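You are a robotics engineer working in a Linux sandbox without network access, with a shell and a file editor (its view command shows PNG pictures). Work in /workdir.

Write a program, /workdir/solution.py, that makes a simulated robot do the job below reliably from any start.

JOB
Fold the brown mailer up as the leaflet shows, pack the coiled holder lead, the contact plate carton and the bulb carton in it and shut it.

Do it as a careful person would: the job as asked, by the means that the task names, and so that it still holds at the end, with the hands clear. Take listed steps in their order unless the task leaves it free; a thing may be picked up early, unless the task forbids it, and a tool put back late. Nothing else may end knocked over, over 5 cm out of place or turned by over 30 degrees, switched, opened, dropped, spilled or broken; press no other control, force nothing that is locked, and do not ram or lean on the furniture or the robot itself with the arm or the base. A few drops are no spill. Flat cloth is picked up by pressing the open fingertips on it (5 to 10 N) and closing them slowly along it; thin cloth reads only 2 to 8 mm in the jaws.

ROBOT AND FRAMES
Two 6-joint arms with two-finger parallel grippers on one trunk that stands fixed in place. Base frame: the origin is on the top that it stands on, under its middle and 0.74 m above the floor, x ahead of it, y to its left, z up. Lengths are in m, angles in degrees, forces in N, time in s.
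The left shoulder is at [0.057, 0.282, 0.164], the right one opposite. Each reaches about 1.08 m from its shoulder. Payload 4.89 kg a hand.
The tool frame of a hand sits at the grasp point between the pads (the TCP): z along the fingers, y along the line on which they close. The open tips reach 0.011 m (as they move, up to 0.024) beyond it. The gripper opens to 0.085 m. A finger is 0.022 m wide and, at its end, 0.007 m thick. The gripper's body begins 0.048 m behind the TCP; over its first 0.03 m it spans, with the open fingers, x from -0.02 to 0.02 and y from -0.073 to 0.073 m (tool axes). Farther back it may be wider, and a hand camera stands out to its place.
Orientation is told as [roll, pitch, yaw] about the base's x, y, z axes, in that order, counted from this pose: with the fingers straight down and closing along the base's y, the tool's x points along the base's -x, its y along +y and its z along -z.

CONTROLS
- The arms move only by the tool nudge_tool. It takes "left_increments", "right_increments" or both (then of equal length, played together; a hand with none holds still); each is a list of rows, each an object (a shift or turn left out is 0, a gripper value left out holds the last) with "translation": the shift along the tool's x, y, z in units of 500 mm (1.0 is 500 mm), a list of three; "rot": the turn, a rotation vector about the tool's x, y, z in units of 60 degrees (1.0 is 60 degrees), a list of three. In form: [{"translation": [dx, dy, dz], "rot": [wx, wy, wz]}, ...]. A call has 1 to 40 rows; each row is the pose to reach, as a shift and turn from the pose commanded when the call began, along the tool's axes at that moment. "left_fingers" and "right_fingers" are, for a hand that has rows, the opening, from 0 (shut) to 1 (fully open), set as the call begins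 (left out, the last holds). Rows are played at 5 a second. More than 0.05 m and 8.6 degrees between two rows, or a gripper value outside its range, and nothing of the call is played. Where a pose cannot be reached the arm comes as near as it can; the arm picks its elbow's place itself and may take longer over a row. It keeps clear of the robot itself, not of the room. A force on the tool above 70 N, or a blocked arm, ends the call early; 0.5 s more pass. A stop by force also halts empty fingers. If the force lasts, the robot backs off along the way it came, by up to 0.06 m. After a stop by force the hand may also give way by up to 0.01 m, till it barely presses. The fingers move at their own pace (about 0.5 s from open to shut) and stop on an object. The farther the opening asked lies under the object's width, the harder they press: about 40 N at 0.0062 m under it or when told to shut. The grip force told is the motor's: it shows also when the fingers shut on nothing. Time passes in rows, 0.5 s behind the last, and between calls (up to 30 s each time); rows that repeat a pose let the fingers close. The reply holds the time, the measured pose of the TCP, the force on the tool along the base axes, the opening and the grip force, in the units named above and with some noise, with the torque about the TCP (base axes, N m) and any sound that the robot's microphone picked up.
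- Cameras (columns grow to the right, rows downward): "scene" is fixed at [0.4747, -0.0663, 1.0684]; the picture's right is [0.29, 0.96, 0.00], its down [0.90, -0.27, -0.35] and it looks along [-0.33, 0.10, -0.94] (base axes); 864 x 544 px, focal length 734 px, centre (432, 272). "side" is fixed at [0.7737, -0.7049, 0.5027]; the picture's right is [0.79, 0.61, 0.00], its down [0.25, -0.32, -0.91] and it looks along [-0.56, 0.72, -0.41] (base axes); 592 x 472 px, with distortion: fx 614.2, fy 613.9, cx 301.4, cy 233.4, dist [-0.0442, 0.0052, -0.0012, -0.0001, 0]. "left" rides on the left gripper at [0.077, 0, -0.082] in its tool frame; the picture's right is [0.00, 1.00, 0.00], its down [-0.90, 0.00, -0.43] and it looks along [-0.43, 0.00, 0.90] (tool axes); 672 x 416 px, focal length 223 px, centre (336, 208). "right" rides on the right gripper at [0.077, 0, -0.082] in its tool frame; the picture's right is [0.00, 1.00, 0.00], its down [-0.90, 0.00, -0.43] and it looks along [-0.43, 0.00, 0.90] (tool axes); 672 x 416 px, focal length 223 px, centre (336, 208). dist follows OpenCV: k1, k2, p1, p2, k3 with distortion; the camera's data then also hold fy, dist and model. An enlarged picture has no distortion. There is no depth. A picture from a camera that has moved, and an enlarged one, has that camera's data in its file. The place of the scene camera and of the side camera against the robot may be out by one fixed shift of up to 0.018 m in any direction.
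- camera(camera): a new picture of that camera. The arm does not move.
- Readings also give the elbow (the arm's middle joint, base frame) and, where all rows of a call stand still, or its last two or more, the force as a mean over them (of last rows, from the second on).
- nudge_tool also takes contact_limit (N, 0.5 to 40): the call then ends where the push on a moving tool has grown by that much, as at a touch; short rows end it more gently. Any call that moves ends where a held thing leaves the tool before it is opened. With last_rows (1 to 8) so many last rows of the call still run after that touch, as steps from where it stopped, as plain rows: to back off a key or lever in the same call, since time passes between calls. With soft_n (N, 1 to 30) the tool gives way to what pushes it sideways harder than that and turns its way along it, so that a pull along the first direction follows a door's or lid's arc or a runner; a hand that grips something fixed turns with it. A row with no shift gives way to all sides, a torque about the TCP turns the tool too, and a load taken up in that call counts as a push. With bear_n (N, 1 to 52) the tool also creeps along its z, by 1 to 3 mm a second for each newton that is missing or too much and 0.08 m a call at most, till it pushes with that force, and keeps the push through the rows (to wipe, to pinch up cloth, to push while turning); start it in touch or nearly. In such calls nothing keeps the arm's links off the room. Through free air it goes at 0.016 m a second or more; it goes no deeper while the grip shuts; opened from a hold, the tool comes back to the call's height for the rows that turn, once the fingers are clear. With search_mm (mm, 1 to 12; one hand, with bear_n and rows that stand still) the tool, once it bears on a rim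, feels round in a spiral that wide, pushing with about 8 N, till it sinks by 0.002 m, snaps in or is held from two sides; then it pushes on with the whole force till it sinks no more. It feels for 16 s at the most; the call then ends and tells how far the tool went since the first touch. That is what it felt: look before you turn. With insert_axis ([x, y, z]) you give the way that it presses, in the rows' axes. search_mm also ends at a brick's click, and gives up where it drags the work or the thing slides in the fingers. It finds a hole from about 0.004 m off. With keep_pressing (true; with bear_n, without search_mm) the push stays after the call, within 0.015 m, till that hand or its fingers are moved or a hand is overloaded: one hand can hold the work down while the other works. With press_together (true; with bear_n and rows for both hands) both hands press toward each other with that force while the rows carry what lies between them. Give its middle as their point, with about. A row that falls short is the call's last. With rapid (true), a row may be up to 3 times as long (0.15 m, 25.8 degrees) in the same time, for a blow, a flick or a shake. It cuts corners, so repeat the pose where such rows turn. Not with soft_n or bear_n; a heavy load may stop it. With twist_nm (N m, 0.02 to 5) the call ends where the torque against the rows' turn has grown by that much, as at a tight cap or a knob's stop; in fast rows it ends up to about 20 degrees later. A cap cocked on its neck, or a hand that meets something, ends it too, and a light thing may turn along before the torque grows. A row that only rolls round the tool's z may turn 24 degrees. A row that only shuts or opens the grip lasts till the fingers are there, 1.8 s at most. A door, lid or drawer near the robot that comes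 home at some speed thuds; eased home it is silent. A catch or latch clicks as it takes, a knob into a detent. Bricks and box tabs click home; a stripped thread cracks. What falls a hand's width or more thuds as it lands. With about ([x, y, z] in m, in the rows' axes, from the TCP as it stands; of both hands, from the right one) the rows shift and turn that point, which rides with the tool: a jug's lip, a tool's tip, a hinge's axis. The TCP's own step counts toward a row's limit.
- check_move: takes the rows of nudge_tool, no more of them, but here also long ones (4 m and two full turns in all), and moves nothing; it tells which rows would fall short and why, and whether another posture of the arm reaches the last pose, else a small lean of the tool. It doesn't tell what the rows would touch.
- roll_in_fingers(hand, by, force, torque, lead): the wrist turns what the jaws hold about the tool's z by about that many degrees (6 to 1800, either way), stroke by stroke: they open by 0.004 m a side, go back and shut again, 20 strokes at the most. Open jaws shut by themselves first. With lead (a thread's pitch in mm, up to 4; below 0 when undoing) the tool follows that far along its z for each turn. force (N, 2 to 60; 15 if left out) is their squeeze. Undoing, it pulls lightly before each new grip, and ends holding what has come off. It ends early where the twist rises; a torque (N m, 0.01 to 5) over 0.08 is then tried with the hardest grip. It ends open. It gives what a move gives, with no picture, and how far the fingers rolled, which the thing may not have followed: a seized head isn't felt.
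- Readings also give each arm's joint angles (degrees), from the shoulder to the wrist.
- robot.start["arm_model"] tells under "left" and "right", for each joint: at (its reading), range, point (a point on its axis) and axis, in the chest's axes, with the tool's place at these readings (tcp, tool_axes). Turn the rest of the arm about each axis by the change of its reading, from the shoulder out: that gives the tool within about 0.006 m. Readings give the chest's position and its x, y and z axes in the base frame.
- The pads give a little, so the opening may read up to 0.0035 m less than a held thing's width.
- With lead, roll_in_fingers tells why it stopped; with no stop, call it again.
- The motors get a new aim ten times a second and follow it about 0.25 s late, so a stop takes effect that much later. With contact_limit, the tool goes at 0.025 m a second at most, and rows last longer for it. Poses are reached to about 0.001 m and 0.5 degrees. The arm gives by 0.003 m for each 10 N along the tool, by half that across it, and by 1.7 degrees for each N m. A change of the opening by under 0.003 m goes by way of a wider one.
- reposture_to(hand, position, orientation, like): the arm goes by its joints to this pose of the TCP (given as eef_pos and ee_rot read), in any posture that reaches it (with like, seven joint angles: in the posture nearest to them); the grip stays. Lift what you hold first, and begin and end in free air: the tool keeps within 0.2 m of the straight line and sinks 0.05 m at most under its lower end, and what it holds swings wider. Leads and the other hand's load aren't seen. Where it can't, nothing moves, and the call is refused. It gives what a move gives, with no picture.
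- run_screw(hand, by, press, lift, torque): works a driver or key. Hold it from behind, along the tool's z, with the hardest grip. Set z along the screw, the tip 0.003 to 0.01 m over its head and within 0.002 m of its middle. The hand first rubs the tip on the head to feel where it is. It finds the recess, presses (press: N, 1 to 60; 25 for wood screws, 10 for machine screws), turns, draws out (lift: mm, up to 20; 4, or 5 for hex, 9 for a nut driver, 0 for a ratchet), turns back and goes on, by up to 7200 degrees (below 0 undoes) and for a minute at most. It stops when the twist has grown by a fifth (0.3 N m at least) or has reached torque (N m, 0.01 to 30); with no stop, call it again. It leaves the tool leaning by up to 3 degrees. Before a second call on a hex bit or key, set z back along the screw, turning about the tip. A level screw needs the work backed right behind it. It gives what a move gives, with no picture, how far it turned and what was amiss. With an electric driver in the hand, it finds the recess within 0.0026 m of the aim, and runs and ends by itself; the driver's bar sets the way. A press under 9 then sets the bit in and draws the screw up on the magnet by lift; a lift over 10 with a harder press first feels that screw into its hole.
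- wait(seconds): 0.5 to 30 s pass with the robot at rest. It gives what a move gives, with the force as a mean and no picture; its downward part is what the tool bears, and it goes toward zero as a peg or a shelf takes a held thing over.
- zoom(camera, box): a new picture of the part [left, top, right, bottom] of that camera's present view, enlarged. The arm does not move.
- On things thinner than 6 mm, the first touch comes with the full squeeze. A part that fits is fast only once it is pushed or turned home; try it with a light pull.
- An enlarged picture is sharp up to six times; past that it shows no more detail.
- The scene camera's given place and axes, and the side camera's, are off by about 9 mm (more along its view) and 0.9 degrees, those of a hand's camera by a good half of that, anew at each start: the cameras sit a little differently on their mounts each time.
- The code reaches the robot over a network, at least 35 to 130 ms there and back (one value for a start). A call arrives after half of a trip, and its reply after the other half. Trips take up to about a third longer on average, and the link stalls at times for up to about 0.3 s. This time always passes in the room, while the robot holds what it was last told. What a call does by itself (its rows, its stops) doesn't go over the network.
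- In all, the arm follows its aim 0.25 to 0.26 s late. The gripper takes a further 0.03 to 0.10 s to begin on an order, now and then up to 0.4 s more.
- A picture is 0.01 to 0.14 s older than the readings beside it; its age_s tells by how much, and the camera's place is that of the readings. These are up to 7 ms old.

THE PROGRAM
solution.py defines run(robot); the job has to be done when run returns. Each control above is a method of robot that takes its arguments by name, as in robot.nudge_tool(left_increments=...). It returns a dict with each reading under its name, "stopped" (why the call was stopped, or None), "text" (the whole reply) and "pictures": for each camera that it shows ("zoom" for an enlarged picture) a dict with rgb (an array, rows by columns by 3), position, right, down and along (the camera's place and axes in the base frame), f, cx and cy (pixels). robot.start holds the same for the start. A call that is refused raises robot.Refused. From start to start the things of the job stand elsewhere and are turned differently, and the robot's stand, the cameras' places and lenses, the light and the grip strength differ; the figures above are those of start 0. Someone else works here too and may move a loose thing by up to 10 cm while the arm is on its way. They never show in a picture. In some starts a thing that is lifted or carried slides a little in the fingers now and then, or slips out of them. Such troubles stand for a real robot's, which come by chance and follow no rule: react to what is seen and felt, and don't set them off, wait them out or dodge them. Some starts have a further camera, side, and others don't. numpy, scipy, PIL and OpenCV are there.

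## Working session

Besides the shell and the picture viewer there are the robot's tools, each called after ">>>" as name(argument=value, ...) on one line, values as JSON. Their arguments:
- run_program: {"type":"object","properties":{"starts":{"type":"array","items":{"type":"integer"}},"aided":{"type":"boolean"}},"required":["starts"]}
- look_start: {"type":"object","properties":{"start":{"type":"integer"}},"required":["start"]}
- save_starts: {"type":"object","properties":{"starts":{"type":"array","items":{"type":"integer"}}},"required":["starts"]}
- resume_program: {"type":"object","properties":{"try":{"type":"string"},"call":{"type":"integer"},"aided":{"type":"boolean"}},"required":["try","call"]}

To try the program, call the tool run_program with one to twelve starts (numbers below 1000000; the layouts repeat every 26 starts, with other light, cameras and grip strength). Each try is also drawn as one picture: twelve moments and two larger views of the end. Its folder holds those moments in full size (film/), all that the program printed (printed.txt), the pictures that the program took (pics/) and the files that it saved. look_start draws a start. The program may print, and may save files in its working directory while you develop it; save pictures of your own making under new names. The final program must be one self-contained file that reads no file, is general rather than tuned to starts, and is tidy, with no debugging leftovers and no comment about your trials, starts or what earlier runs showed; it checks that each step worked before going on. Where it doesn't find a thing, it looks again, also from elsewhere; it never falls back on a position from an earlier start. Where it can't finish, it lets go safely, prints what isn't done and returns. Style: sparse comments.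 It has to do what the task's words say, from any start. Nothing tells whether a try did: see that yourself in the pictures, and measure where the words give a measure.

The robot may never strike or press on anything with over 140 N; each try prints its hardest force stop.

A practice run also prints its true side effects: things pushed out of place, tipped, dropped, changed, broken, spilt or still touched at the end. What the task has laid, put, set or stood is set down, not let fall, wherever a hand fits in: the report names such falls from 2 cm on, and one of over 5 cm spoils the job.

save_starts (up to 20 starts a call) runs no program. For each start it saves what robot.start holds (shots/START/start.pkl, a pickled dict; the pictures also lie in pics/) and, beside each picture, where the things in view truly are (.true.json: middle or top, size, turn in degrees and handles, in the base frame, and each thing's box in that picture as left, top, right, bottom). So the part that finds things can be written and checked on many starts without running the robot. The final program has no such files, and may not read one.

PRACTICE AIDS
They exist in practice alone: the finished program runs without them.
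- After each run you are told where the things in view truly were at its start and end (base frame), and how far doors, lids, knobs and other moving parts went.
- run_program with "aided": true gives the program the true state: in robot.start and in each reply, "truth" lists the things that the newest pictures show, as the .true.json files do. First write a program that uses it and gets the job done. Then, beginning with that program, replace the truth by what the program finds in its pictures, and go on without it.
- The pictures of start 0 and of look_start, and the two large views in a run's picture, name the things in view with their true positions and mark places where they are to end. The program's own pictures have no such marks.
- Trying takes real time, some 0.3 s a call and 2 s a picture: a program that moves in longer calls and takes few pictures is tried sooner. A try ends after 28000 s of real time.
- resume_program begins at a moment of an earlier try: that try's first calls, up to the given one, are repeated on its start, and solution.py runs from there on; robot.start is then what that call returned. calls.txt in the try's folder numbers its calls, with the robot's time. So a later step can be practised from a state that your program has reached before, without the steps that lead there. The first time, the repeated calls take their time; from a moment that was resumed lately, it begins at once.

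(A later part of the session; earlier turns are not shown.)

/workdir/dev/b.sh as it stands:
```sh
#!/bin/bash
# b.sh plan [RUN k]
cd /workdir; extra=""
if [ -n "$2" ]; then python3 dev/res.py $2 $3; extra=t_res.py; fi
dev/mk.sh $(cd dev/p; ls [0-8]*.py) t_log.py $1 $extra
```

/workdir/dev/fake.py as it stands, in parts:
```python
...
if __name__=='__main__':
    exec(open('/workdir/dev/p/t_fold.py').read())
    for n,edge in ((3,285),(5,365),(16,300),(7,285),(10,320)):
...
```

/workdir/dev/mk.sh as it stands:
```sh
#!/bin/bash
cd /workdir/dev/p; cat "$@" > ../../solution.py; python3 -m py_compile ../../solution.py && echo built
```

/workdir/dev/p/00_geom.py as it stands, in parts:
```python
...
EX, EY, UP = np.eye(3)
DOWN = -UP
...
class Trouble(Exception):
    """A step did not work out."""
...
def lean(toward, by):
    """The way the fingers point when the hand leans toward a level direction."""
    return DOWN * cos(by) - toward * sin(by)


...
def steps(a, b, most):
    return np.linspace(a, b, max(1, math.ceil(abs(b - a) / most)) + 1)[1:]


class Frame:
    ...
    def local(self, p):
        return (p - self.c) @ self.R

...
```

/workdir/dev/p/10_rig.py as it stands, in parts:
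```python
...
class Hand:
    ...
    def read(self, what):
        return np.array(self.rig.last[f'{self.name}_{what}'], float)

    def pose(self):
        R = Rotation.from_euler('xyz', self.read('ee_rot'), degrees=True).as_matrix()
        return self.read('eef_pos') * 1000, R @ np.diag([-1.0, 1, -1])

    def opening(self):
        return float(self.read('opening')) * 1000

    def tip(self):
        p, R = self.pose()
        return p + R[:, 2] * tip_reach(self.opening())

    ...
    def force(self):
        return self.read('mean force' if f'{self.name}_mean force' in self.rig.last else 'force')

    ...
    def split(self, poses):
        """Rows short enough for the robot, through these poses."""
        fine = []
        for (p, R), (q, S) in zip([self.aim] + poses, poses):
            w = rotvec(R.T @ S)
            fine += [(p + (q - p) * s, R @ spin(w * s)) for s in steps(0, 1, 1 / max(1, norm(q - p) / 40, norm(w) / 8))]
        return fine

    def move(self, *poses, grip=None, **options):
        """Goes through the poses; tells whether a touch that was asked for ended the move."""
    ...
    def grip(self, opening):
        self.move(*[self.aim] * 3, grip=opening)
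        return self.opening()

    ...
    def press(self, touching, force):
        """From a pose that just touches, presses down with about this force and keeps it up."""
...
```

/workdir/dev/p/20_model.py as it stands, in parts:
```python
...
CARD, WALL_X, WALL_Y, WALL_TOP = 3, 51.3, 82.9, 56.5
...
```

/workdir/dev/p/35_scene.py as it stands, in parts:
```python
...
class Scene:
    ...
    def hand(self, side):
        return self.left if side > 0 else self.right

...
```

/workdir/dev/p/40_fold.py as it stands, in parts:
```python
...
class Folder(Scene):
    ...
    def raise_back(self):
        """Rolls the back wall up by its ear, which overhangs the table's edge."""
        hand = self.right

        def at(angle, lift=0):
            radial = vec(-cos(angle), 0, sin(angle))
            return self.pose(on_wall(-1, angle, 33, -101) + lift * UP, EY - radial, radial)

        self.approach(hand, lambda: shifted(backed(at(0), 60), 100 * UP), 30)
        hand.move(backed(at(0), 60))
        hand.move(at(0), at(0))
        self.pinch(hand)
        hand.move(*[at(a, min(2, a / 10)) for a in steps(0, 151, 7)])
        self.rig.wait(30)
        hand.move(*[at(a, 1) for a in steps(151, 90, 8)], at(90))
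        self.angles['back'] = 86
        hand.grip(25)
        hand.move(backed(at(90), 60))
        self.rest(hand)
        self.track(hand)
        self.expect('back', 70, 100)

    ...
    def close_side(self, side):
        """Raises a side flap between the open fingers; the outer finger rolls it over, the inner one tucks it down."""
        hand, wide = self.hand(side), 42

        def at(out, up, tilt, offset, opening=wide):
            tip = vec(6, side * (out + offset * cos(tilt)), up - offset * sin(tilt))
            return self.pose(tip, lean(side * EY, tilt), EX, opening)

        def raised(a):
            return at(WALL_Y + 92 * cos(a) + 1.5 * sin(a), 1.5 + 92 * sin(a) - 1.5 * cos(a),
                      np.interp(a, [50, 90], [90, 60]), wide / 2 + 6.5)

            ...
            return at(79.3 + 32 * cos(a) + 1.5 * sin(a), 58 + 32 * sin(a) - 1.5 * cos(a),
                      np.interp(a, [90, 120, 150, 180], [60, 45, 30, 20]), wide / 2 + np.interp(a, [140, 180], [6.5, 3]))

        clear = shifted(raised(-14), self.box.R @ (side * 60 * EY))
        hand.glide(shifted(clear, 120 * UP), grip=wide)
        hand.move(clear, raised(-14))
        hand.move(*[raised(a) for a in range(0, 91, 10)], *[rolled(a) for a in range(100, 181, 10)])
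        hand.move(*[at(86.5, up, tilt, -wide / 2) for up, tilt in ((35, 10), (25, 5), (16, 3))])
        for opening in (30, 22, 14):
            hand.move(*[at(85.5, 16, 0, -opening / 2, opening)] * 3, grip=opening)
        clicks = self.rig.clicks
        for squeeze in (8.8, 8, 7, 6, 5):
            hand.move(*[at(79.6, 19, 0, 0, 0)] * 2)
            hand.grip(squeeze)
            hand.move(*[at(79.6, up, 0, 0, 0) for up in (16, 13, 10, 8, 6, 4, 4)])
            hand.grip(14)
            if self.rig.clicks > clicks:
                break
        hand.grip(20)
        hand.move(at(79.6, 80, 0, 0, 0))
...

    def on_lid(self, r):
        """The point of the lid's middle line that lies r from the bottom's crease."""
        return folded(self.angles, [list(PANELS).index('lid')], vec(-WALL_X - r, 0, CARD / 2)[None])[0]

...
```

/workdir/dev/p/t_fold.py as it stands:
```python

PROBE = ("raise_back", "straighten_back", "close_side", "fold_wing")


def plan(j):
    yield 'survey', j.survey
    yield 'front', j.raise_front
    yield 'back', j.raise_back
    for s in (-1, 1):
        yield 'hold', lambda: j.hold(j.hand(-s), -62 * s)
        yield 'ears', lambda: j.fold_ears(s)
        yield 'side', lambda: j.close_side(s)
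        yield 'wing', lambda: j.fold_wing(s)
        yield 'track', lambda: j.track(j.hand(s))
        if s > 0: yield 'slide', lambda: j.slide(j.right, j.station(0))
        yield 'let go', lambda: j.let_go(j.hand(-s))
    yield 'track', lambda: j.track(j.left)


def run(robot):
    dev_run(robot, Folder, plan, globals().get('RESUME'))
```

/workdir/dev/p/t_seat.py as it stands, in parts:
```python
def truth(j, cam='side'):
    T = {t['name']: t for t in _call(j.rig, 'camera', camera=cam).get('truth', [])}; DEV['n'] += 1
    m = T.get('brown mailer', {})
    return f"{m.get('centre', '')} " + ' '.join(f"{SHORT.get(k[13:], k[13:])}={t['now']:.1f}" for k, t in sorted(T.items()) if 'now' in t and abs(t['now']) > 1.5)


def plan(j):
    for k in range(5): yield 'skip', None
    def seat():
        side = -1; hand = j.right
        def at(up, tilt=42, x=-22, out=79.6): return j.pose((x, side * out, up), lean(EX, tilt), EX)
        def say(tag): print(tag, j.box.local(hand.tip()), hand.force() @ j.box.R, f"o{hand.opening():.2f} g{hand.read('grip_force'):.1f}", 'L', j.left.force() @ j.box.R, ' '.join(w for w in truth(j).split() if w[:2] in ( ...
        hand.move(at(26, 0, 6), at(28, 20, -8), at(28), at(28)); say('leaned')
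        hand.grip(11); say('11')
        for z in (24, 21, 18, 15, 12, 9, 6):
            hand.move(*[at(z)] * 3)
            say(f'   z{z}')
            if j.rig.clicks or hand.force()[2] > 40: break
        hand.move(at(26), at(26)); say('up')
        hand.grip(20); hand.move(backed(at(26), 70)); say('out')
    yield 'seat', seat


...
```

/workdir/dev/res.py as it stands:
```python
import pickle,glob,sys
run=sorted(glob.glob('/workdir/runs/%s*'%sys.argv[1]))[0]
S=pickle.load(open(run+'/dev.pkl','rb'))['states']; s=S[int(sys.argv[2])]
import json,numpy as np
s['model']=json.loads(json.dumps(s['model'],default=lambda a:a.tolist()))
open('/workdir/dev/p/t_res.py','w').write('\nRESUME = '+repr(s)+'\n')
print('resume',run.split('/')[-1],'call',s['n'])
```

View /tmp/a.png

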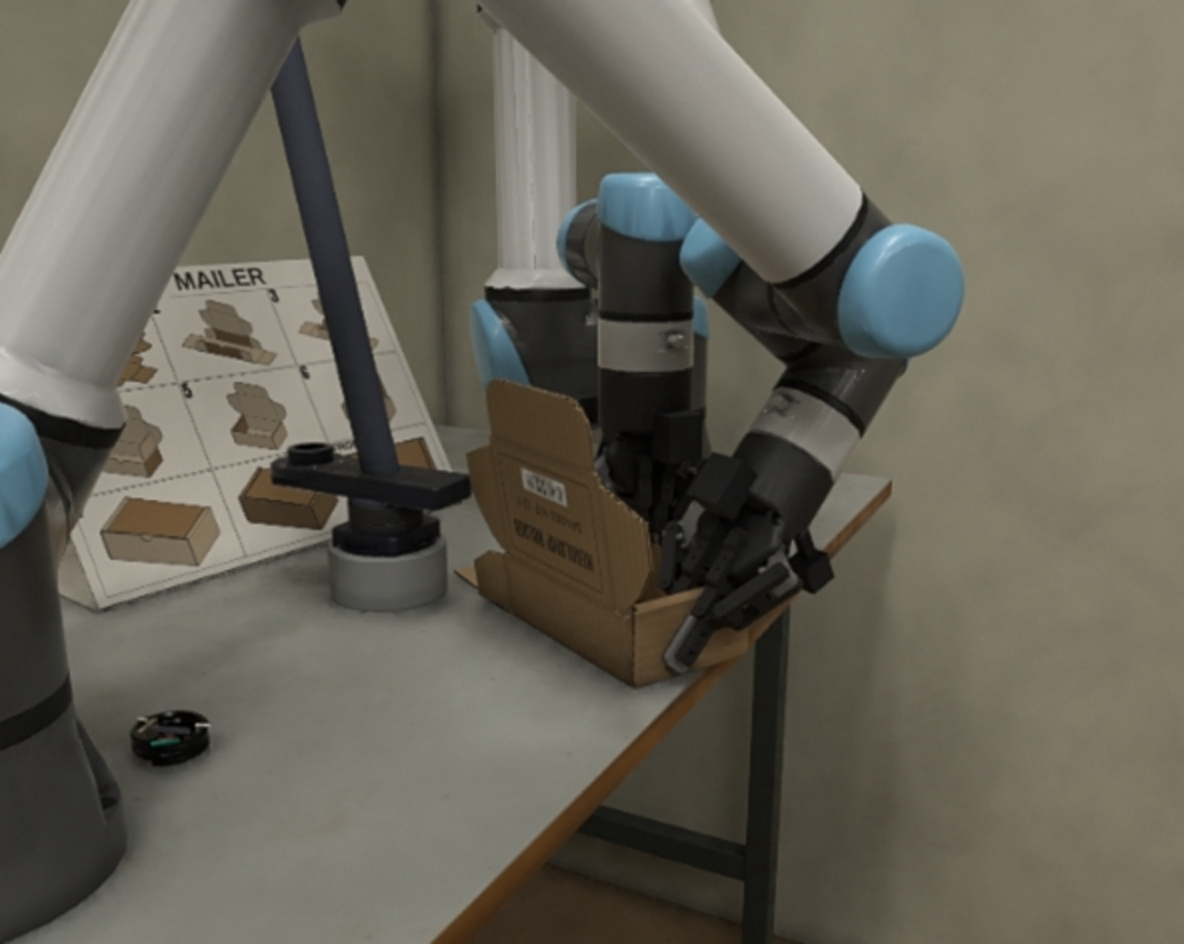

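```bash
cd /workdir
python3 - <<'EOF'
p='/workdir/dev/p/t_seat.py'; s=open(p).read()
a=s.index("        def at("); b=s.index("    yield 'seat'")
s=s[:a]+'''        def at(up, out=79.6): return j.pose((6, side * out, up), DOWN, EX)
        def say(tag): print(tag, j.box.local(hand.tip()), hand.force() @ j.box.R, f"o{hand.opening():.2f} g{hand.read('grip_force'):.1f}", 'c', j.rig.clicks, ' '.join(w for w in truth(j).split() if w[:2] in ('lt', 'li', 'lo', 'B=')))
        hand.move(at(30), at(30)); hand.grip(9.2); say('sq')
        hand.move(*[at(z) for z in steps(30, 2, 2)], at(2), at(2)); say('stroke')
        hand.grip(20); say('open')
        hand.move(at(75)); say('clear')
        hand.move(at(70, 74), at(66, 74), at(66, 74), grip=0); say('over')
        for z in (58, 56, 54, 52, 49, 46):
            hand.move(*[at(z, 74)] * 3)
            say(f'   z{z}')
            if hand.force()[2] > 35: break
        hand.move(at(75, 74), at(75, 74)); say('up')
'''+s[b:]
open(p,'w').write(s)
EOF
dev/b.sh t_seat.py 047 5
```

```text
resume 047_start18 call 105
built
```

>>> resume_program(try="047_start18", call=120, aided=true)

```text
start 18: the program ran to its end; ended at 263 s after 26 calls; force stops 0; side effects: kit box front is still touched; picture: runs/050_start18/film.png
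truly, at the start (base frame, m): brown mailer middle [0.15, 0.033, 0.002], turned 121.0 degrees; coiled holder lead middle [0.054, -0.284, 0.009], turned -71.0 degrees; brown mailer inside top [0.147, 0.031, 0.003], turned 121.0 degrees; contact plate carton middle [0.028, 0.292, 0.01], turned -122.0 degrees; bulb carton middle [0.224, 0.384, 0.014], turned -107.0 degrees; brown mailer left front ear middle [0.269, -0.016, 0.002], turned to -0.0 degrees (shut 90.0, open 0.0); brown mailer front wall middle [0.218, 0.073, 0.002], turned to 0.0 degrees (shut 90.0, open 0.0); brown mailer left outer wall middle [0.206, -0.063, 0.002], turned to -0.0 degrees (shut 90.0, open 0.0); brown mailer left wall top middle [0.222, -0.089, 0.002], turned to -0.0 degrees (shut 90.0, open 0.0); brown mailer left inner wall middle [0.237, -0.115, 0.002], turned to -0.0 degrees (shut 90.0, open 0.0); brown mailer right front ear middle [0.165, 0.16, 0.002], turned to -0.0 degrees (shut 90.0, open 0.0); brown mailer left back ear middle [0.135, -0.095, 0.002], turned to 0.0 degrees (shut 90.0, open 0.0); brown mailer right outer wall middle [0.094, 0.128, 0.002], turned to -0.0 degrees (shut 90.0, open 0.0)
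truly, at the end (base frame, m): brown mailer middle [0.22, 0.01, 0.002], turned 152.0 degrees; coiled holder lead middle [0.054, -0.284, 0.009], turned -71.0 degrees; brown mailer inside top [0.219, 0.006, 0.003], turned 152.0 degrees; contact plate carton middle [0.028, 0.292, 0.01], turned -122.0 degrees; bulb carton middle [0.224, 0.384, 0.014], turned -107.0 degrees; brown mailer left wall top middle [0.291, -0.028, 0.057], turned to 87.9 degrees (shut 90.0, open 0.0); brown mailer front wall middle [0.245, 0.055, 0.029], turned to 89.6 degrees (shut 90.0, open 0.0); brown mailer right front ear middle [0.154, 0.104, 0.028], turned to -0.9 degrees (shut 90.0, open 0.0); brown mailer left inner wall middle [0.288, -0.026, 0.03], turned to 91.3 degrees (shut 90.0, open 0.0); brown mailer left outer wall middle [0.294, -0.029, 0.029], turned to 89.5 degrees (shut 90.0, open 0.0); brown mailer left lid wing middle [0.272, -0.089, 0.106], turned to 1.2 degrees (shut 90.0, open 0.0); brown mailer left front ear middle [0.305, -0.002, 0.028], turned to 89.4 degrees (shut 90.0, open 0.0); brown mailer left back ear middle [0.276, -0.056, 0.03], turned to 89.4 degrees (shut 90.0, open 0.0); brown mailer right outer wall middle [0.122, 0.062, 0.002], turned to 0.6 degrees (shut 90.0, open 0.0); brown mailer lid middle [0.19, -0.047, 0.106], turned to -0.0 degrees (shut 90.0, open 0.0); brown mailer back wall middle [0.195, -0.039, 0.029], turned to 83.2 degrees (shut 90.0, open 0.0)
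truly, parts that move: brown mailer left front ear turns from 90 (shut) to 0 (open) degrees: -0 at the start, -0 to 89.5 on the way, 89.4 at the end; brown mailer front wall turns from 90 (shut) to 0 (open) degrees: 0 at the start, 0 to 90.1 on the way, 89.6 at the end; brown mailer left outer wall turns from 90 (shut) to 0 (open) degrees: -0 at the start, -0 to 90 on the way, 89.5 at the end; brown mailer left wall top turns from 90 (shut) to 0 (open) degrees: -0 at the start, -0 to 88.2 on the way, 87.9 at the end; brown mailer left inner wall turns from 90 (shut) to 0 (open) degrees: -0 at the start, -0 to 111.9 on the way, 91.3 at the end; brown mailer right front ear turns from 90 (shut) to 0 (open) degrees: -0 at the start, -0.9 to -0 on the way, -0.9 at the end; brown mailer left back ear turns from 90 (shut) to 0 (open) degrees: 0 at the start, 0 to 89.7 on the way, 89.4 at the end; brown mailer right outer wall turns from 90 (shut) to 0 (open) degrees: -0 at the start, -0 to 0.6 on the way, 0.6 at the end
== 5 seat at call 105
sq [  5.7 -81.   29.4] [ 0.   2.1 -0.3] o9.10 g13.6 c 0 B=81.3 li=111.9 lo=90.0 lt=68.1
   [109] STOP stopped in row 12 (right hand): the held thing left the tool; the commanded pose is now th
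stroke [  6.4 -79.1   3.9] [ 0.7 -2.4  4. ] o9.50 g1.8 c 0 B=81.6 li=107.8 lo=89.9 lt=71.8
open [  6.3 -79.2   3.5] [-0.1 -0.9  2.2] o19.80 g0.1 c 0 B=81.7 li=107.4 lo=89.8 lt=71.5
clear [  4.6 -78.6  74.5] [-1.  -0.1  0.7] o19.80 g0.0 c 0 B=81.7 li=107.4 lo=89.8 lt=71.5
over [  6.8 -75.4  66.1] [ 0.1 -0.2 -0.1] o0.00 g30.4 c 0 B=81.7 li=107.4 lo=89.8 lt=71.5
   z58 [  5.9 -74.2  59.6] [-0.8 -0.6  2.8] o0.00 g30.2 c 0 B=81.8 li=107.2 lo=89.8 lt=71.7
   z56 [  6.  -73.7  59. ] [-3.1 -1.1  6.8] o0.00 g30.6 c 0 B=81.9 li=105.7 lo=89.9 lt=73.3
   z54 [  6.1 -73.5  58.1] [-2.6  0.1 11. ] o0.00 g30.8 c 0 B=82.2 li=101.7 lo=89.9 lt=77.4
   [124] heard: click
   z52 [  6.1 -73.6  57.4] [-3.1  1.1 15.1] o0.00 g30.2 c 1 B=82.4 li=98.9 lo=89.6 lt=80.2
   z49 [  6.4 -73.8  56.6] [-2.4  1.4 18.2] o0.00 g30.7 c 1 B=82.7 li=95.4 lo=89.5 lt=83.8
   z46 [  6.4 -73.8  55.7] [-6.1  2.4 24.1] o0.00 g30.5 c 1 B=83.1 li=91.0 lo=89.5 lt=88.2
up [  6.7 -71.9  75.8] [-0.6  0.3 -0.8] o0.00 g31.1 c 1 B=83.2 li=91.3 lo=89.5 lt=87.9
```

```bash
cd /workdir
python3 - <<'EOF'
p='/workdir/dev/p/40_fold.py'; s=open(p).read()
a=s.index("        clicks = self.rig.clicks\n"); b=s.index("    def on_lid")
s=s[:a]+'''        self.seat_tab(side)

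    def seat_tab(self, side):
        """A squeezing stroke starts the inner wall's tab in its slot, and a press on the wall's top sends it home."""
        hand, clicks = self.hand(side), self.rig.clicks

        def at(up, out=79.6):
            return self.pose((6, side * out, up), DOWN, EX)

        for squeeze in (9.2, 8.2):
            hand.move(at(17), at(17))
            hand.grip(squeeze)
            hand.move(*[at(up) for up in (14, 12, 10, 8, 6, 4, 4, 4)])
            hand.grip(16)
            if self.rig.clicks > clicks:
                break
        hand.move(at(75))
        hand.move(at(70, 74), at(66, 74), grip=0)
        hand.press(at(WALL_TOP, 74), 26)
        home = self.rig.clicks > clicks and hand.tip()[2] < WALL_TOP + 2
        hand.move(at(80, 74))
        if not home:
            raise Trouble('the tab of a side wall did not click into its slot')
        self.angles.update({('outer', side): 90, ('top', side): 88, ('inner', side): 92})

'''+s[b:]
s=s.replace("steps(0, 151, 7)","steps(0, 149, 7)").replace("steps(151, 90, 8)","steps(149, 90, 8)")
s=s.replace("self.angles['back'] = 86","self.angles['back'] = 83")
open(p,'w').write(s)
p='/workdir/dev/p/t_fold.py'; s=open(p).read()
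s=s.replace('PROBE = ("raise_back", "straighten_back", "close_side", "fold_wing")','PROBE = ("seat_tab", "fold_wing")')
open(p,'w').write(s)
EOF
dev/b.sh t_fold.py 047 5
```

```text
resume 047_start18 call 105
built
```

>>> resume_program(try="047_start18", call=105, aided=true)

```text
start 18: the program ran to its end; ended at 266 s after 39 calls; force stops 0; side effects: kit box front is still touched; picture: runs/051_start18/film.png
truly, at the start (base frame, m): brown mailer middle [0.15, 0.033, 0.002], turned 121.0 degrees; coiled holder lead middle [0.054, -0.284, 0.009], turned -71.0 degrees; brown mailer inside top [0.147, 0.031, 0.003], turned 121.0 degrees; contact plate carton middle [0.028, 0.292, 0.01], turned -122.0 degrees; bulb carton middle [0.224, 0.384, 0.014], turned -107.0 degrees; brown mailer left front ear middle [0.269, -0.016, 0.002], turned to -0.0 degrees (shut 90.0, open 0.0); brown mailer front wall middle [0.218, 0.073, 0.002], turned to 0.0 degrees (shut 90.0, open 0.0); brown mailer left outer wall middle [0.206, -0.063, 0.002], turned to -0.0 degrees (shut 90.0, open 0.0); brown mailer left wall top middle [0.222, -0.089, 0.002], turned to -0.0 degrees (shut 90.0, open 0.0); brown mailer left inner wall middle [0.237, -0.115, 0.002], turned to -0.0 degrees (shut 90.0, open 0.0); brown mailer right front ear middle [0.165, 0.16, 0.002], turned to -0.0 degrees (shut 90.0, open 0.0); brown mailer left back ear middle [0.135, -0.095, 0.002], turned to 0.0 degrees (shut 90.0, open 0.0); brown mailer right outer wall middle [0.094, 0.128, 0.002], turned to -0.0 degrees (shut 90.0, open 0.0)
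truly, at the end (base frame, m): brown mailer middle [0.22, 0.01, 0.002], turned 152.0 degrees; coiled holder lead middle [0.054, -0.284, 0.009], turned -71.0 degrees; brown mailer inside top [0.218, 0.006, 0.003], turned 152.0 degrees; contact plate carton middle [0.028, 0.292, 0.01], turned -122.0 degrees; bulb carton middle [0.224, 0.384, 0.014], turned -107.0 degrees; brown mailer left inner wall middle [0.302, -0.034, 0.063], turned to 65.6 degrees (shut 90.0, open 0.0); brown mailer front wall middle [0.244, 0.055, 0.029], turned to 89.4 degrees (shut 90.0, open 0.0); brown mailer right front ear middle [0.154, 0.104, 0.028], turned to -0.9 degrees (shut 90.0, open 0.0); brown mailer left wall top middle [0.323, -0.046, 0.049], turned to 39.6 degrees (shut 90.0, open 0.0); brown mailer left lid wing middle [0.269, -0.092, 0.107], turned to 1.2 degrees (shut 90.0, open 0.0); brown mailer left front ear middle [0.304, -0.002, 0.028], turned to 89.4 degrees (shut 90.0, open 0.0); brown mailer left back ear middle [0.274, -0.057, 0.031], turned to 92.6 degrees (shut 90.0, open 0.0); brown mailer left outer wall middle [0.308, -0.038, 0.024], turned to 51.4 degrees (shut 90.0, open 0.0); brown mailer right outer wall middle [0.122, 0.062, 0.002], turned to 0.9 degrees (shut 90.0, open 0.0); brown mailer lid middle [0.188, -0.049, 0.106], turned to -0.1 degrees (shut 90.0, open 0.0); brown mailer back wall middle [0.194, -0.039, 0.029], turned to 81.5 degrees (shut 90.0, open 0.0)
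truly, parts that move: brown mailer left front ear turns from 90 (shut) to 0 (open) degrees: -0 at the start, -1.1 to 168.8 on the way, 89.4 at the end; brown mailer front wall turns from 90 (shut) to 0 (open) degrees: 0 at the start, 0 to 89.8 on the way, 89.4 at the end; brown mailer left outer wall turns from 90 (shut) to 0 (open) degrees: -0 at the start, -0.5 to 90.9 on the way, 51.4 at the end; brown mailer left wall top turns from 90 (shut) to 0 (open) degrees: -0 at the start, -0.9 to 76 on the way, 39.6 at the end; brown mailer left inner wall turns from 90 (shut) to 0 (open) degrees: -0 at the start, -0.4 to 113.2 on the way, 65.6 at the end; brown mailer right front ear turns from 90 (shut) to 0 (open) degrees: -0 at the start, -1 to -0 on the way, -0.9 at the end; brown mailer left back ear turns from 90 (shut) to 0 (open) degrees: 0 at the start, -10.6 to 166.3 on the way, 92.6 at the end; brown mailer right outer wall turns from 90 (shut) to 0 (open) degrees: -0 at the start, -0 to 1 on the way, 0.9 at the end
== 5 side at call 105
   [111] STOP stopped in row 3 (right hand): the held thing left the tool; the commanded pose is now the
   [113] STOP stopped in row 3 (right hand): the held thing left the tool; the commanded pose is now the
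Traceback (most recent call last):
  File "solution.py", line 971, in dev_run
    step()
    ~~~~^^
  File "solution.py", line 990, in <lambda>
    yield 'side', lambda: j.close_side(s)
                          ~~~~~~~~~~~~^^^
  File "solution.py", line 833, in close_side
    self.seat_tab(side)
    ~~~~~~~~~~~~~^^^^^^
  File "solution.py", line 855, in seat_tab
    raise Trouble('the tab of a side wall did not click into its slot')
<run_path>.Trouble: the tab of a side wall did not click into its slot
```

```bash
cd /workdir && sed 's/<lambda>\///; s/dev_run\///; s/  */ /g; s/close_side\///; s/F=90//; s/rbe=-6//' runs/051_start18/moves.txt | cut -c1-230; grep -h "held thing" -r runs/051_start18/printed.txt | head -2
```

```text
106 close_side r [ 5.1 -232.7 70.2] F[ 0.6 -0.5 0.4] o42.0
107 close_side l [52.6 45.6 25.3] F[ 0. -0.1 5.6] o2.8 r [ 4.9 -171.2 -50.9] F[ 0.4 -0. -0.4] o42.0
108 close_side l [52.6 45.9 25.4] F[-0.4 3.5 2.1] o2.8 r [ 6.1 -69.8 54.8] F[-0.7 -1.9 2.3] o42.0
109 close_side r [ 5.9 -65.7 19.5] F[0.5 0.7 1.4] o42.3
110 close_side l [52.6 45.6 25.3] F[-0.3 0.4 3.4] o2.8 r [ 5.9 -69.4 15.6] F[0.4 0.2 1.2] o30.1
111 close_side l [52.4 45.2 25.4] F[-0.8 -0.3 3.4] o2.8 r [ 5.8 -74. 15.9] F[0.3 0.5 0.7] o22.3
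112 close_side r [ 5.7 -74.3 15.9] F[ 0.1 1.5 -0.5] o22.3
113 close_side r [ 5.8 -78.3 16.2] F[-0.4 0.9 0.4] o14.8
114 close_side r [ 5.9 -79.1 16.1] F[-0.1 1.2 -0.3] o14.9
115 seat_tab r [ 5.8 -80. 16.9] F[-0. 1.9 -0.8] o14.9 | [0.22, 0.01, 0.002] B=81 F=89 lbe=90 lfe=90 li=108 lo=90 lt=68
117 seat_tab r [ 6.5 -79.7 16.9] F[-1.2 0.2 -1.5] o9.9 | [0.22, 0.01, 0.002] B=81  lbe=90 lfe=90 li=111 lo=90 lt=68
119 seat_tab r [ 6.3 -79. 4.9] F[-0.6 -2.7 3.7] o9.9 | [0.219, 0.01, 0.002] B=81  lbe=90 lfe=90 li=110 lo=90 lt=69
121 seat_tab r [ 6.2 -79. 5.4] F[-0. 0.5 0.5] o15.9 | [0.22, 0.01, 0.002] B=82  lbe=89 lfe=89 li=106 lo=90 lt=69
123 seat_tab r [ 5.1 -78.9 16.8] F[ 0.7 1.2 -0.7] o15.9 | [0.22, 0.01, 0.002] B=81 F=89 lbe=89 lfe=89 li=108 lo=90 lt=65
125 seat_tab r [ 6. -80. 16.2] F[-0.5 0.8 0. ] o9.2 | [0.22, 0.01, 0.002] B=81  lbe=90 lfe=90 li=113 lo=90 lt=67
127 seat_tab r [ 7.1 -80. 7. ] F[0. 0.5 5.9] o9.5 | [0.22, 0.01, 0.002] B=81  lbe=90 lfe=90 li=111 lo=90 lt=69
129 seat_tab r [ 6.9 -79.7 7.3] F[-0.3 0.9 0.2] o15.8 | [0.22, 0.01, 0.002] B=81  lbe=90 lfe=90 li=108 lo=90 lt=68
131 seat_tab r [ 5.8 -79.5 73.1] F[-0.1 -0.3 0.8] o15.8 | [0.22, 0.01, 0.002] B=81  lbe=88 lfe=89 li=67 lo=52 lt=41
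133 seat_tab r [ 5.8 -74.4 65.3] F[-1.1 -0.8 -1.2] o0.0 | [0.22, 0.01, 0.002] B=81  lbe=88 lfe=89 li=70 lo=52 lt=44
135 seat_tab/press r [ 6.3 -73.6 59.5] F[-0.1 1.4 12.4] o0.0 | [0.22, 0.01, 0.002] B=81  lbe=89 lfe=89 li=75 lo=52 lt=44
137 seat_tab/press r [ 6.4 -73.1 59.1] F[-3.5 2. 18.9] o0.0 | [0.22, 0.01, 0.002] B=81  lbe=91 lfe=89 li=78 lo=53 lt=41
139 seat_tab/press r [ 6.5 -72.7 58.8] F[-6. 2.8 23.4] o0.0 | [0.22, 0.01, 0.002] B=82  lbe=93 lfe=89 li=80 lo=54 lt=40
141 seat_tab r [ 4. -73.4 80. ] F[ 0.8 -0.4 1. ] o0.0 | [0.22, 0.01, 0.002] B=82 F=89 lbe=93 lfe=89 li=66 lo=51 lt=40
   [111] STOP stopped in row 3 (right hand): the held thing left the tool; the commanded pose is now the
   [113] STOP stopped in row 3 (right hand): the held thing left the tool; the commanded pose is now the
```

```bash
cd /workdir
python3 - <<'EOF'
p='/workdir/dev/p/t_seat.py'; s=open(p).read()
a=s.index("        def at("); b=s.index("    yield 'seat'")
s=s[:a]+'''        def at(up, w, pad=76.5, tilt=26): return j.pose((-12, side * (pad + w / 2), up), lean(EX, tilt), EX, w)
        def say(tag): print(tag, j.box.local(hand.tip()), hand.force() @ j.box.R, f"o{hand.opening():.2f} g{hand.read('grip_force'):.1f}", 'c', j.rig.clicks, ' '.join(w for w in truth(j).split() if w[:2] in ('lt', 'li', 'lo', 'B=') or w[0] in '[0'))
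        hand.move(at(26, 14, 73), at(26, 14, 73)); say('lean')
        for w in (32, 50, 68, 85):
            hand.move(*[at(26, w, 73)] * 2, grip=w); say(f'w{w}')
        hand.move(*[at(26, 85, 78)] * 3); say('bias')
        for z in (20, 17, 14, 11, 8, 5, 2):
            hand.move(*[at(z, 85, 78)] * 3)
            say(f'   z{z}')
            if hand.force()[2] > 30: break
        hand.move(at(20, 85, 78), at(22, 85, 66), at(22, 85, 66)); say('off')
'''+s[b:]
open(p,'w').write(s)
EOF
dev/b.sh t_seat.py 047 5
```

```text
resume 047_start18 call 105
built
```

>>> resume_program(try="047_start18", call=120, aided=true)

```text
start 18: the program ran to its end; ended at 259 s after 26 calls; force stops 0; side effects: kit box front is still touched; kit box left inner is still touched; picture: runs/052_start18/film.png
truly, at the start (base frame, m): brown mailer middle [0.15, 0.033, 0.002], turned 121.0 degrees; coiled holder lead middle [0.054, -0.284, 0.009], turned -71.0 degrees; brown mailer inside top [0.147, 0.031, 0.003], turned 121.0 degrees; contact plate carton middle [0.028, 0.292, 0.01], turned -122.0 degrees; bulb carton middle [0.224, 0.384, 0.014], turned -107.0 degrees; brown mailer left front ear middle [0.269, -0.016, 0.002], turned to -0.0 degrees (shut 90.0, open 0.0); brown mailer front wall middle [0.218, 0.073, 0.002], turned to 0.0 degrees (shut 90.0, open 0.0); brown mailer left outer wall middle [0.206, -0.063, 0.002], turned to -0.0 degrees (shut 90.0, open 0.0); brown mailer left wall top middle [0.222, -0.089, 0.002], turned to -0.0 degrees (shut 90.0, open 0.0); brown mailer left inner wall middle [0.237, -0.115, 0.002], turned to -0.0 degrees (shut 90.0, open 0.0); brown mailer right front ear middle [0.165, 0.16, 0.002], turned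 to -0.0 degrees (shut 90.0, open 0.0); brown mailer left back ear middle [0.135, -0.095, 0.002], turned to 0.0 degrees (shut 90.0, open 0.0); brown mailer right outer wall middle [0.094, 0.128, 0.002], turned to -0.0 degrees (shut 90.0, open 0.0)
truly, at the end (base frame, m): brown mailer middle [0.221, 0.01, 0.002], turned 152.0 degrees; coiled holder lead middle [0.054, -0.284, 0.009], turned -71.0 degrees; brown mailer inside top [0.219, 0.006, 0.003], turned 152.0 degrees; contact plate carton middle [0.028, 0.292, 0.01], turned -122.0 degrees; brown mailer left outer wall middle [0.295, -0.029, 0.029], turned to 88.8 degrees (shut 90.0, open 0.0); brown mailer left back ear middle [0.276, -0.057, 0.031], turned to 89.2 degrees (shut 90.0, open 0.0); brown mailer left inner wall middle [0.283, -0.023, 0.034], turned to 97.3 degrees (shut 90.0, open 0.0); brown mailer left wall top middle [0.292, -0.028, 0.058], turned to 67.0 degrees (shut 90.0, open 0.0); brown mailer left front ear middle [0.305, -0.002, 0.028], turned to 89.4 degrees (shut 90.0, open 0.0); brown mailer front wall middle [0.245, 0.056, 0.029], turned to 89.5 degrees (shut 90.0, open 0.0); brown mailer right front ear middle [0.154, 0.104, 0.028], turned to -0.9 degrees (shut 90.0, open 0.0); brown mailer left lid wing middle [0.271, -0.092, 0.106], turned to 1.2 degrees (shut 90.0, open 0.0); brown mailer right outer wall middle [0.122, 0.062, 0.002], turned to 0.6 degrees (shut 90.0, open 0.0); brown mailer back wall middle [0.195, -0.039, 0.029], turned to 81.6 degrees (shut 90.0, open 0.0); brown mailer right wall top middle [0.095, 0.076, 0.002], turned to -0.2 degrees (shut 90.0, open 0.0); brown mailer right back ear middle [0.103, 0.007, 0.027], turned to -5.9 degrees (shut 90.0, open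 0.0)
truly, parts that move: brown mailer left front ear turns from 90 (shut) to 0 (open) degrees: -0 at the start, -0 to 89.5 on the way, 89.4 at the end; brown mailer front wall turns from 90 (shut) to 0 (open) degrees: 0 at the start, 0 to 89.6 on the way, 89.5 at the end; brown mailer left outer wall turns from 90 (shut) to 0 (open) degrees: -0 at the start, -0 to 89.8 on the way, 88.8 at the end; brown mailer left wall top turns from 90 (shut) to 0 (open) degrees: -0 at the start, -0 to 72.4 on the way, 67 at the end; brown mailer left inner wall turns from 90 (shut) to 0 (open) degrees: -0 at the start, -0 to 108.3 on the way, 97.3 at the end; brown mailer right front ear turns from 90 (shut) to 0 (open) degrees: -0 at the start, -0.9 to -0 on the way, -0.9 at the end; brown mailer left back ear turns from 90 (shut) to 0 (open) degrees: 0 at the start, 0 to 89.8 on the way, 89.2 at the end; brown mailer right outer wall turns from 90 (shut) to 0 (open) degrees: -0 at the start, -0 to 0.6 on the way, 0.6 at the end
== 5 seat at call 105
lean [-12.4 -81.1  26.3] [ 1.6  1.7 -0.8] o13.90 g0.9 c 0 [0.22, 0.009, 0.002] B=81.3 li=107.4 lo=89.7 lt=69.6
w32 [-12.1 -89.5  25.6] [ 0.6  2.  -0.3] o31.90 g0.4 c 0 [0.221, 0.01, 0.002] B=81.3 li=104.8 lo=89.5 lt=70.6
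w50 [-11.8 -97.5  26.6] [0.1 1.4 0.5] o50.60 g0.5 c 0 [0.221, 0.01, 0.002] B=81.3 li=103.4 lo=89.4 lt=70.2
w68 [ -12.4 -106.8   26.9] [ 1.2  2.4 -0.3] o68.70 g0.8 c 0 [0.22, 0.009, 0.002] B=81.3 li=105.2 lo=89.5 lt=69.3
w85 [ -12.4 -115.7   26.2] [0.1 0.6 0. ] o85.20 g0.2 c 0 [0.22, 0.009, 0.001] B=81.3 li=105.0 lo=89.5 lt=70.2
bias [ -11.6 -119.4   26.4] [1.4 5.6 0.3] o85.60 g0.6 c 0 [0.222, 0.009, 0.002] B=81.3 li=108.1 lo=89.8 lt=70.3
   z20 [ -11.2 -119.    22.1] [0.4 4.3 7.1] o85.50 g0.5 c 0 [0.222, 0.009, 0.001] B=81.4 li=108.3 lo=89.8 lt=70.3
   z17 [ -10.9 -118.6   21.3] [ 0.1  4.3 12.9] o85.30 g0.5 c 0 [0.222, 0.009, 0.001] B=81.4 li=108.3 lo=89.8 lt=70.3
   z14 [ -10.1 -118.    19.8] [-2.9  7.5 18.8] o85.30 g1.3 c 0 [0.222, 0.009, 0.002] B=81.5 li=108.2 lo=89.8 lt=70.4
   z11 [  -9.7 -117.2   18.9] [-3.7  8.3 24.5] o86.10 g2.0 c 0 [0.222, 0.009, 0.002] B=81.5 li=108.2 lo=89.8 lt=70.4
   z8 [  -9.6 -116.3   17.1] [-2.9  9.8 29.2] o86.20 g2.7 c 0 [0.222, 0.009, 0.002] B=81.5 li=108.2 lo=89.8 lt=70.4
   z5 [  -9.2 -116.2   16.6] [-3.9 12.8 35.1] o86.20 g2.4 c 0 [0.222, 0.009, 0.002] B=81.6 li=108.2 lo=89.8 lt=70.4
off [ -11.7 -107.8   22. ] [-0.9  0.4  0.2] o85.20 g0.0 c 0 [0.221, 0.01, 0.002] B=81.6 li=97.3 lo=88.8 lt=67.0
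```

```bash
cd /workdir && python3 - <<'EOF'
p='/workdir/dev/p/t_seat.py'; s=open(p).read()
a=s.index("        def at("); b=s.index("    yield 'seat'")
s=s[:a]+'''        def at(up, w, pad=76.5, tilt=0): return j.pose((6, side * (pad + w / 2), up), lean(-side * EY, tilt), EX, w)
        def say(tag): print(tag, j.box.local(hand.tip()), hand.force() @ j.box.R, f"o{hand.opening():.2f} g{hand.read('grip_force'):.1f}", 'c', j.rig.clicks, ' '.join(w for w in truth(j).split() if w[:2] in ('lt', 'li', 'lo', 'B=') or w[0] in '[0'))
        for w in (38, 62, 85):
            hand.move(*[at(16, w, 72)] * 2, grip=w)
        say('open')
        hand.move(*[at(16, 85, 78)] * 3); say('bias')
        hand.move(*[at(16, 85, 81)] * 3); say('bias')
        for z in (12, 9, 6, 3, 0, -3):
            hand.move(*[at(z, 85, 81)] * 3)
            say(f'   z{z}')
            if hand.force()[2] > 30: break
        hand.move(at(14, 85, 79), at(16, 85, 66), at(16, 85, 66)); say('off')
'''+s[b:]
open(p,'w').write(s)
EOF
dev/b.sh t_seat.py 047 5
```

```text
resume 047_start18 call 105
built
```

>>> resume_program(try="047_start18", call=120, aided=true)

```text
start 18: the program ran to its end; ended at 258 s after 22 calls; force stops 0; side effects: kit box front is still touched; picture: runs/053_start18/film.png
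truly, at the start (base frame, m): brown mailer middle [0.15, 0.033, 0.002], turned 121.0 degrees; coiled holder lead middle [0.054, -0.284, 0.009], turned -71.0 degrees; brown mailer inside top [0.147, 0.031, 0.003], turned 121.0 degrees; contact plate carton middle [0.028, 0.292, 0.01], turned -122.0 degrees; bulb carton middle [0.224, 0.384, 0.014], turned -107.0 degrees; brown mailer left front ear middle [0.269, -0.016, 0.002], turned to -0.0 degrees (shut 90.0, open 0.0); brown mailer front wall middle [0.218, 0.073, 0.002], turned to 0.0 degrees (shut 90.0, open 0.0); brown mailer left outer wall middle [0.206, -0.063, 0.002], turned to -0.0 degrees (shut 90.0, open 0.0); brown mailer left wall top middle [0.222, -0.089, 0.002], turned to -0.0 degrees (shut 90.0, open 0.0); brown mailer left inner wall middle [0.237, -0.115, 0.002], turned to -0.0 degrees (shut 90.0, open 0.0); brown mailer right front ear middle [0.165, 0.16, 0.002], turned to -0.0 degrees (shut 90.0, open 0.0); brown mailer left back ear middle [0.135, -0.095, 0.002], turned to 0.0 degrees (shut 90.0, open 0.0); brown mailer right outer wall middle [0.094, 0.128, 0.002], turned to -0.0 degrees (shut 90.0, open 0.0)
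truly, at the end (base frame, m): brown mailer middle [0.22, 0.01, 0.002], turned 152.0 degrees; coiled holder lead middle [0.054, -0.284, 0.009], turned -71.0 degrees; brown mailer inside top [0.218, 0.006, 0.003], turned 152.0 degrees; contact plate carton middle [0.028, 0.292, 0.01], turned -122.0 degrees; bulb carton middle [0.224, 0.384, 0.014], turned -107.0 degrees; brown mailer left outer wall middle [0.294, -0.029, 0.029], turned to 89.5 degrees (shut 90.0, open 0.0); brown mailer left inner wall middle [0.288, -0.026, 0.03], turned to 92.3 degrees (shut 90.0, open 0.0); brown mailer left front ear middle [0.305, -0.002, 0.028], turned to 89.4 degrees (shut 90.0, open 0.0); brown mailer left wall top middle [0.291, -0.028, 0.057], turned to 87.0 degrees (shut 90.0, open 0.0); brown mailer left back ear middle [0.276, -0.056, 0.03], turned to 89.4 degrees (shut 90.0, open 0.0); brown mailer front wall middle [0.245, 0.055, 0.029], turned to 89.4 degrees (shut 90.0, open 0.0); brown mailer right front ear middle [0.154, 0.104, 0.028], turned to -0.9 degrees (shut 90.0, open 0.0); brown mailer right outer wall middle [0.122, 0.062, 0.002], turned to 0.4 degrees (shut 90.0, open 0.0); brown mailer left lid wing middle [0.272, -0.089, 0.106], turned to 1.2 degrees (shut 90.0, open 0.0); brown mailer back wall middle [0.195, -0.039, 0.029], turned to 83.3 degrees (shut 90.0, open 0.0); brown mailer right wall top middle [0.095, 0.076, 0.002], turned to -0.2 degrees (shut 90.0, open 0.0)
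truly, parts that move: brown mailer left front ear turns from 90 (shut) to 0 (open) degrees: -0 at the start, -0 to 89.5 on the way, 89.4 at the end; brown mailer front wall turns from 90 (shut) to 0 (open) degrees: 0 at the start, 0 to 89.6 on the way, 89.4 at the end; brown mailer left outer wall turns from 90 (shut) to 0 (open) degrees: -0 at the start, -0 to 90 on the way, 89.5 at the end; brown mailer left wall top turns from 90 (shut) to 0 (open) degrees: -0 at the start, -0 to 88.9 on the way, 87 at the end; brown mailer left inner wall turns from 90 (shut) to 0 (open) degrees: -0 at the start, -0 to 109.6 on the way, 92.3 at the end; brown mailer right front ear turns from 90 (shut) to 0 (open) degrees: -0 at the start, -0.9 to -0 on the way, -0.9 at the end; brown mailer left back ear turns from 90 (shut) to 0 (open) degrees: 0 at the start, 0 to 89.9 on the way, 89.4 at the end; brown mailer right outer wall turns from 90 (shut) to 0 (open) degrees: -0 at the start, -0 to 0.4 on the way, 0.4 at the end
== 5 seat at call 105
open [   6.4 -114.7   17.1] [ 0.8  1.8 -0.5] o85.40 g0.1 c 0 [0.221, 0.009, 0.002] B=81.3 li=101.7 lo=89.4 lt=72.1
bias [   5.3 -119.2   16.4] [1.6 5.4 1.6] o85.40 g0.0 c 0 [0.221, 0.009, 0.002] B=81.3 li=109.6 lo=90.0 lt=70.4
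bias [   5.9 -121.4   16.2] [ 2.  10.3  2.3] o85.70 g0.7 c 0 [0.223, 0.008, 0.002] B=81.5 li=109.6 lo=89.9 lt=70.5
   z12 [   6.1 -121.3   14.6] [ 2.  10.3  6.9] o85.70 g0.3 c 0 [0.223, 0.008, 0.002] B=81.6 li=108.4 lo=89.9 lt=71.7
   z9 [   6.2 -121.    13. ] [-1.1  8.7 12.6] o85.70 g0.5 c 0 [0.223, 0.008, 0.002] B=81.8 li=107.2 lo=89.8 lt=73.0
   z6 [   6.2 -120.9   11.8] [-2.5  9.2 16.7] o85.70 g0.7 c 0 [0.223, 0.008, 0.002] B=82.1 li=101.8 lo=89.6 lt=78.5
   [120] heard: click
   z3 [   6.6 -120.4   11. ] [-4.4 10.1 23.6] o85.70 g0.7 c 1 [0.223, 0.008, 0.002] B=82.4 li=98.3 lo=89.6 lt=82.1
   z0 [   6.8 -119.3    8.8] [-2.5 12.5 25.4] o86.20 g2.0 c 1 [0.223, 0.008, 0.002] B=82.8 li=94.8 lo=89.5 lt=85.6
   z-3 [   7.  -119.2    8.1] [-3.7 12.9 31.4] o86.20 g1.6 c 1 [0.223, 0.008, 0.002] B=83.2 li=91.6 lo=89.5 lt=88.9
off [   5.2 -108.3   16.7] [-0.6 -0.1 -0.3] o85.30 g0.0 c 1 [0.22, 0.01, 0.002] B=83.3 li=92.3 lo=89.5 lt=87.0
```

```bash
cd /workdir
python3 - <<'EOF'
p='/workdir/dev/p/40_fold.py'; s=open(p).read()
a=s.index("        for opening in (30, 22, 14):\n"); b=s.index("    def on_lid")
s=s[:a]+'''        for opening in (30, 22, 15):
            hand.move(*[at(85.5, 16, 0, -opening / 2, opening)] * 3, grip=opening)
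        self.seat_tab(side, clicks)

    def seat_tab(self, side, clicks):
        """Wide open, a finger's pad holds the inner wall over its slot while the finger's link presses the tab in."""
        hand, outward = self.hand(side), self.box.R @ (side * EY)

        def at(pad, up=17, opening=85):
            return self.pose((6, side * (pad + opening / 2), up), DOWN, EX, opening)

        for opening in (38, 62, 85):
            hand.move(*[at(72, 16, opening)] * 2, grip=opening)
        for push in (9, 12, 15):
            pad = 73
            while (missing := push + hand.force() @ outward) > 1:
                pad += min(4, missing / 1.6)
                if pad > 92:
                    raise Trouble('the inner wall is not felt')
                hand.move(*[at(pad)] * 3)
            hand.press(at(pad, 13), 35)
            hand.move(at(pad - 2, 15), at(69))
            if self.rig.clicks > clicks:
                hand.move(at(66), at(66, 80))
                self.angles.update({('outer', side): 90, ('top', side): 87, ('inner', side): 93})
                return
        raise Trouble('the tab of a side wall did not click into its slot')

'''+s[b:]
s=s.replace("""        hand, wide = self.hand(side), 42
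""","""        hand, wide, clicks = self.hand(side), 42, self.rig.clicks
""")
open(p,'w').write(s)
EOF
dev/b.sh t_fold.py 047 5
```

```text
resume 047_start18 call 105
built
```

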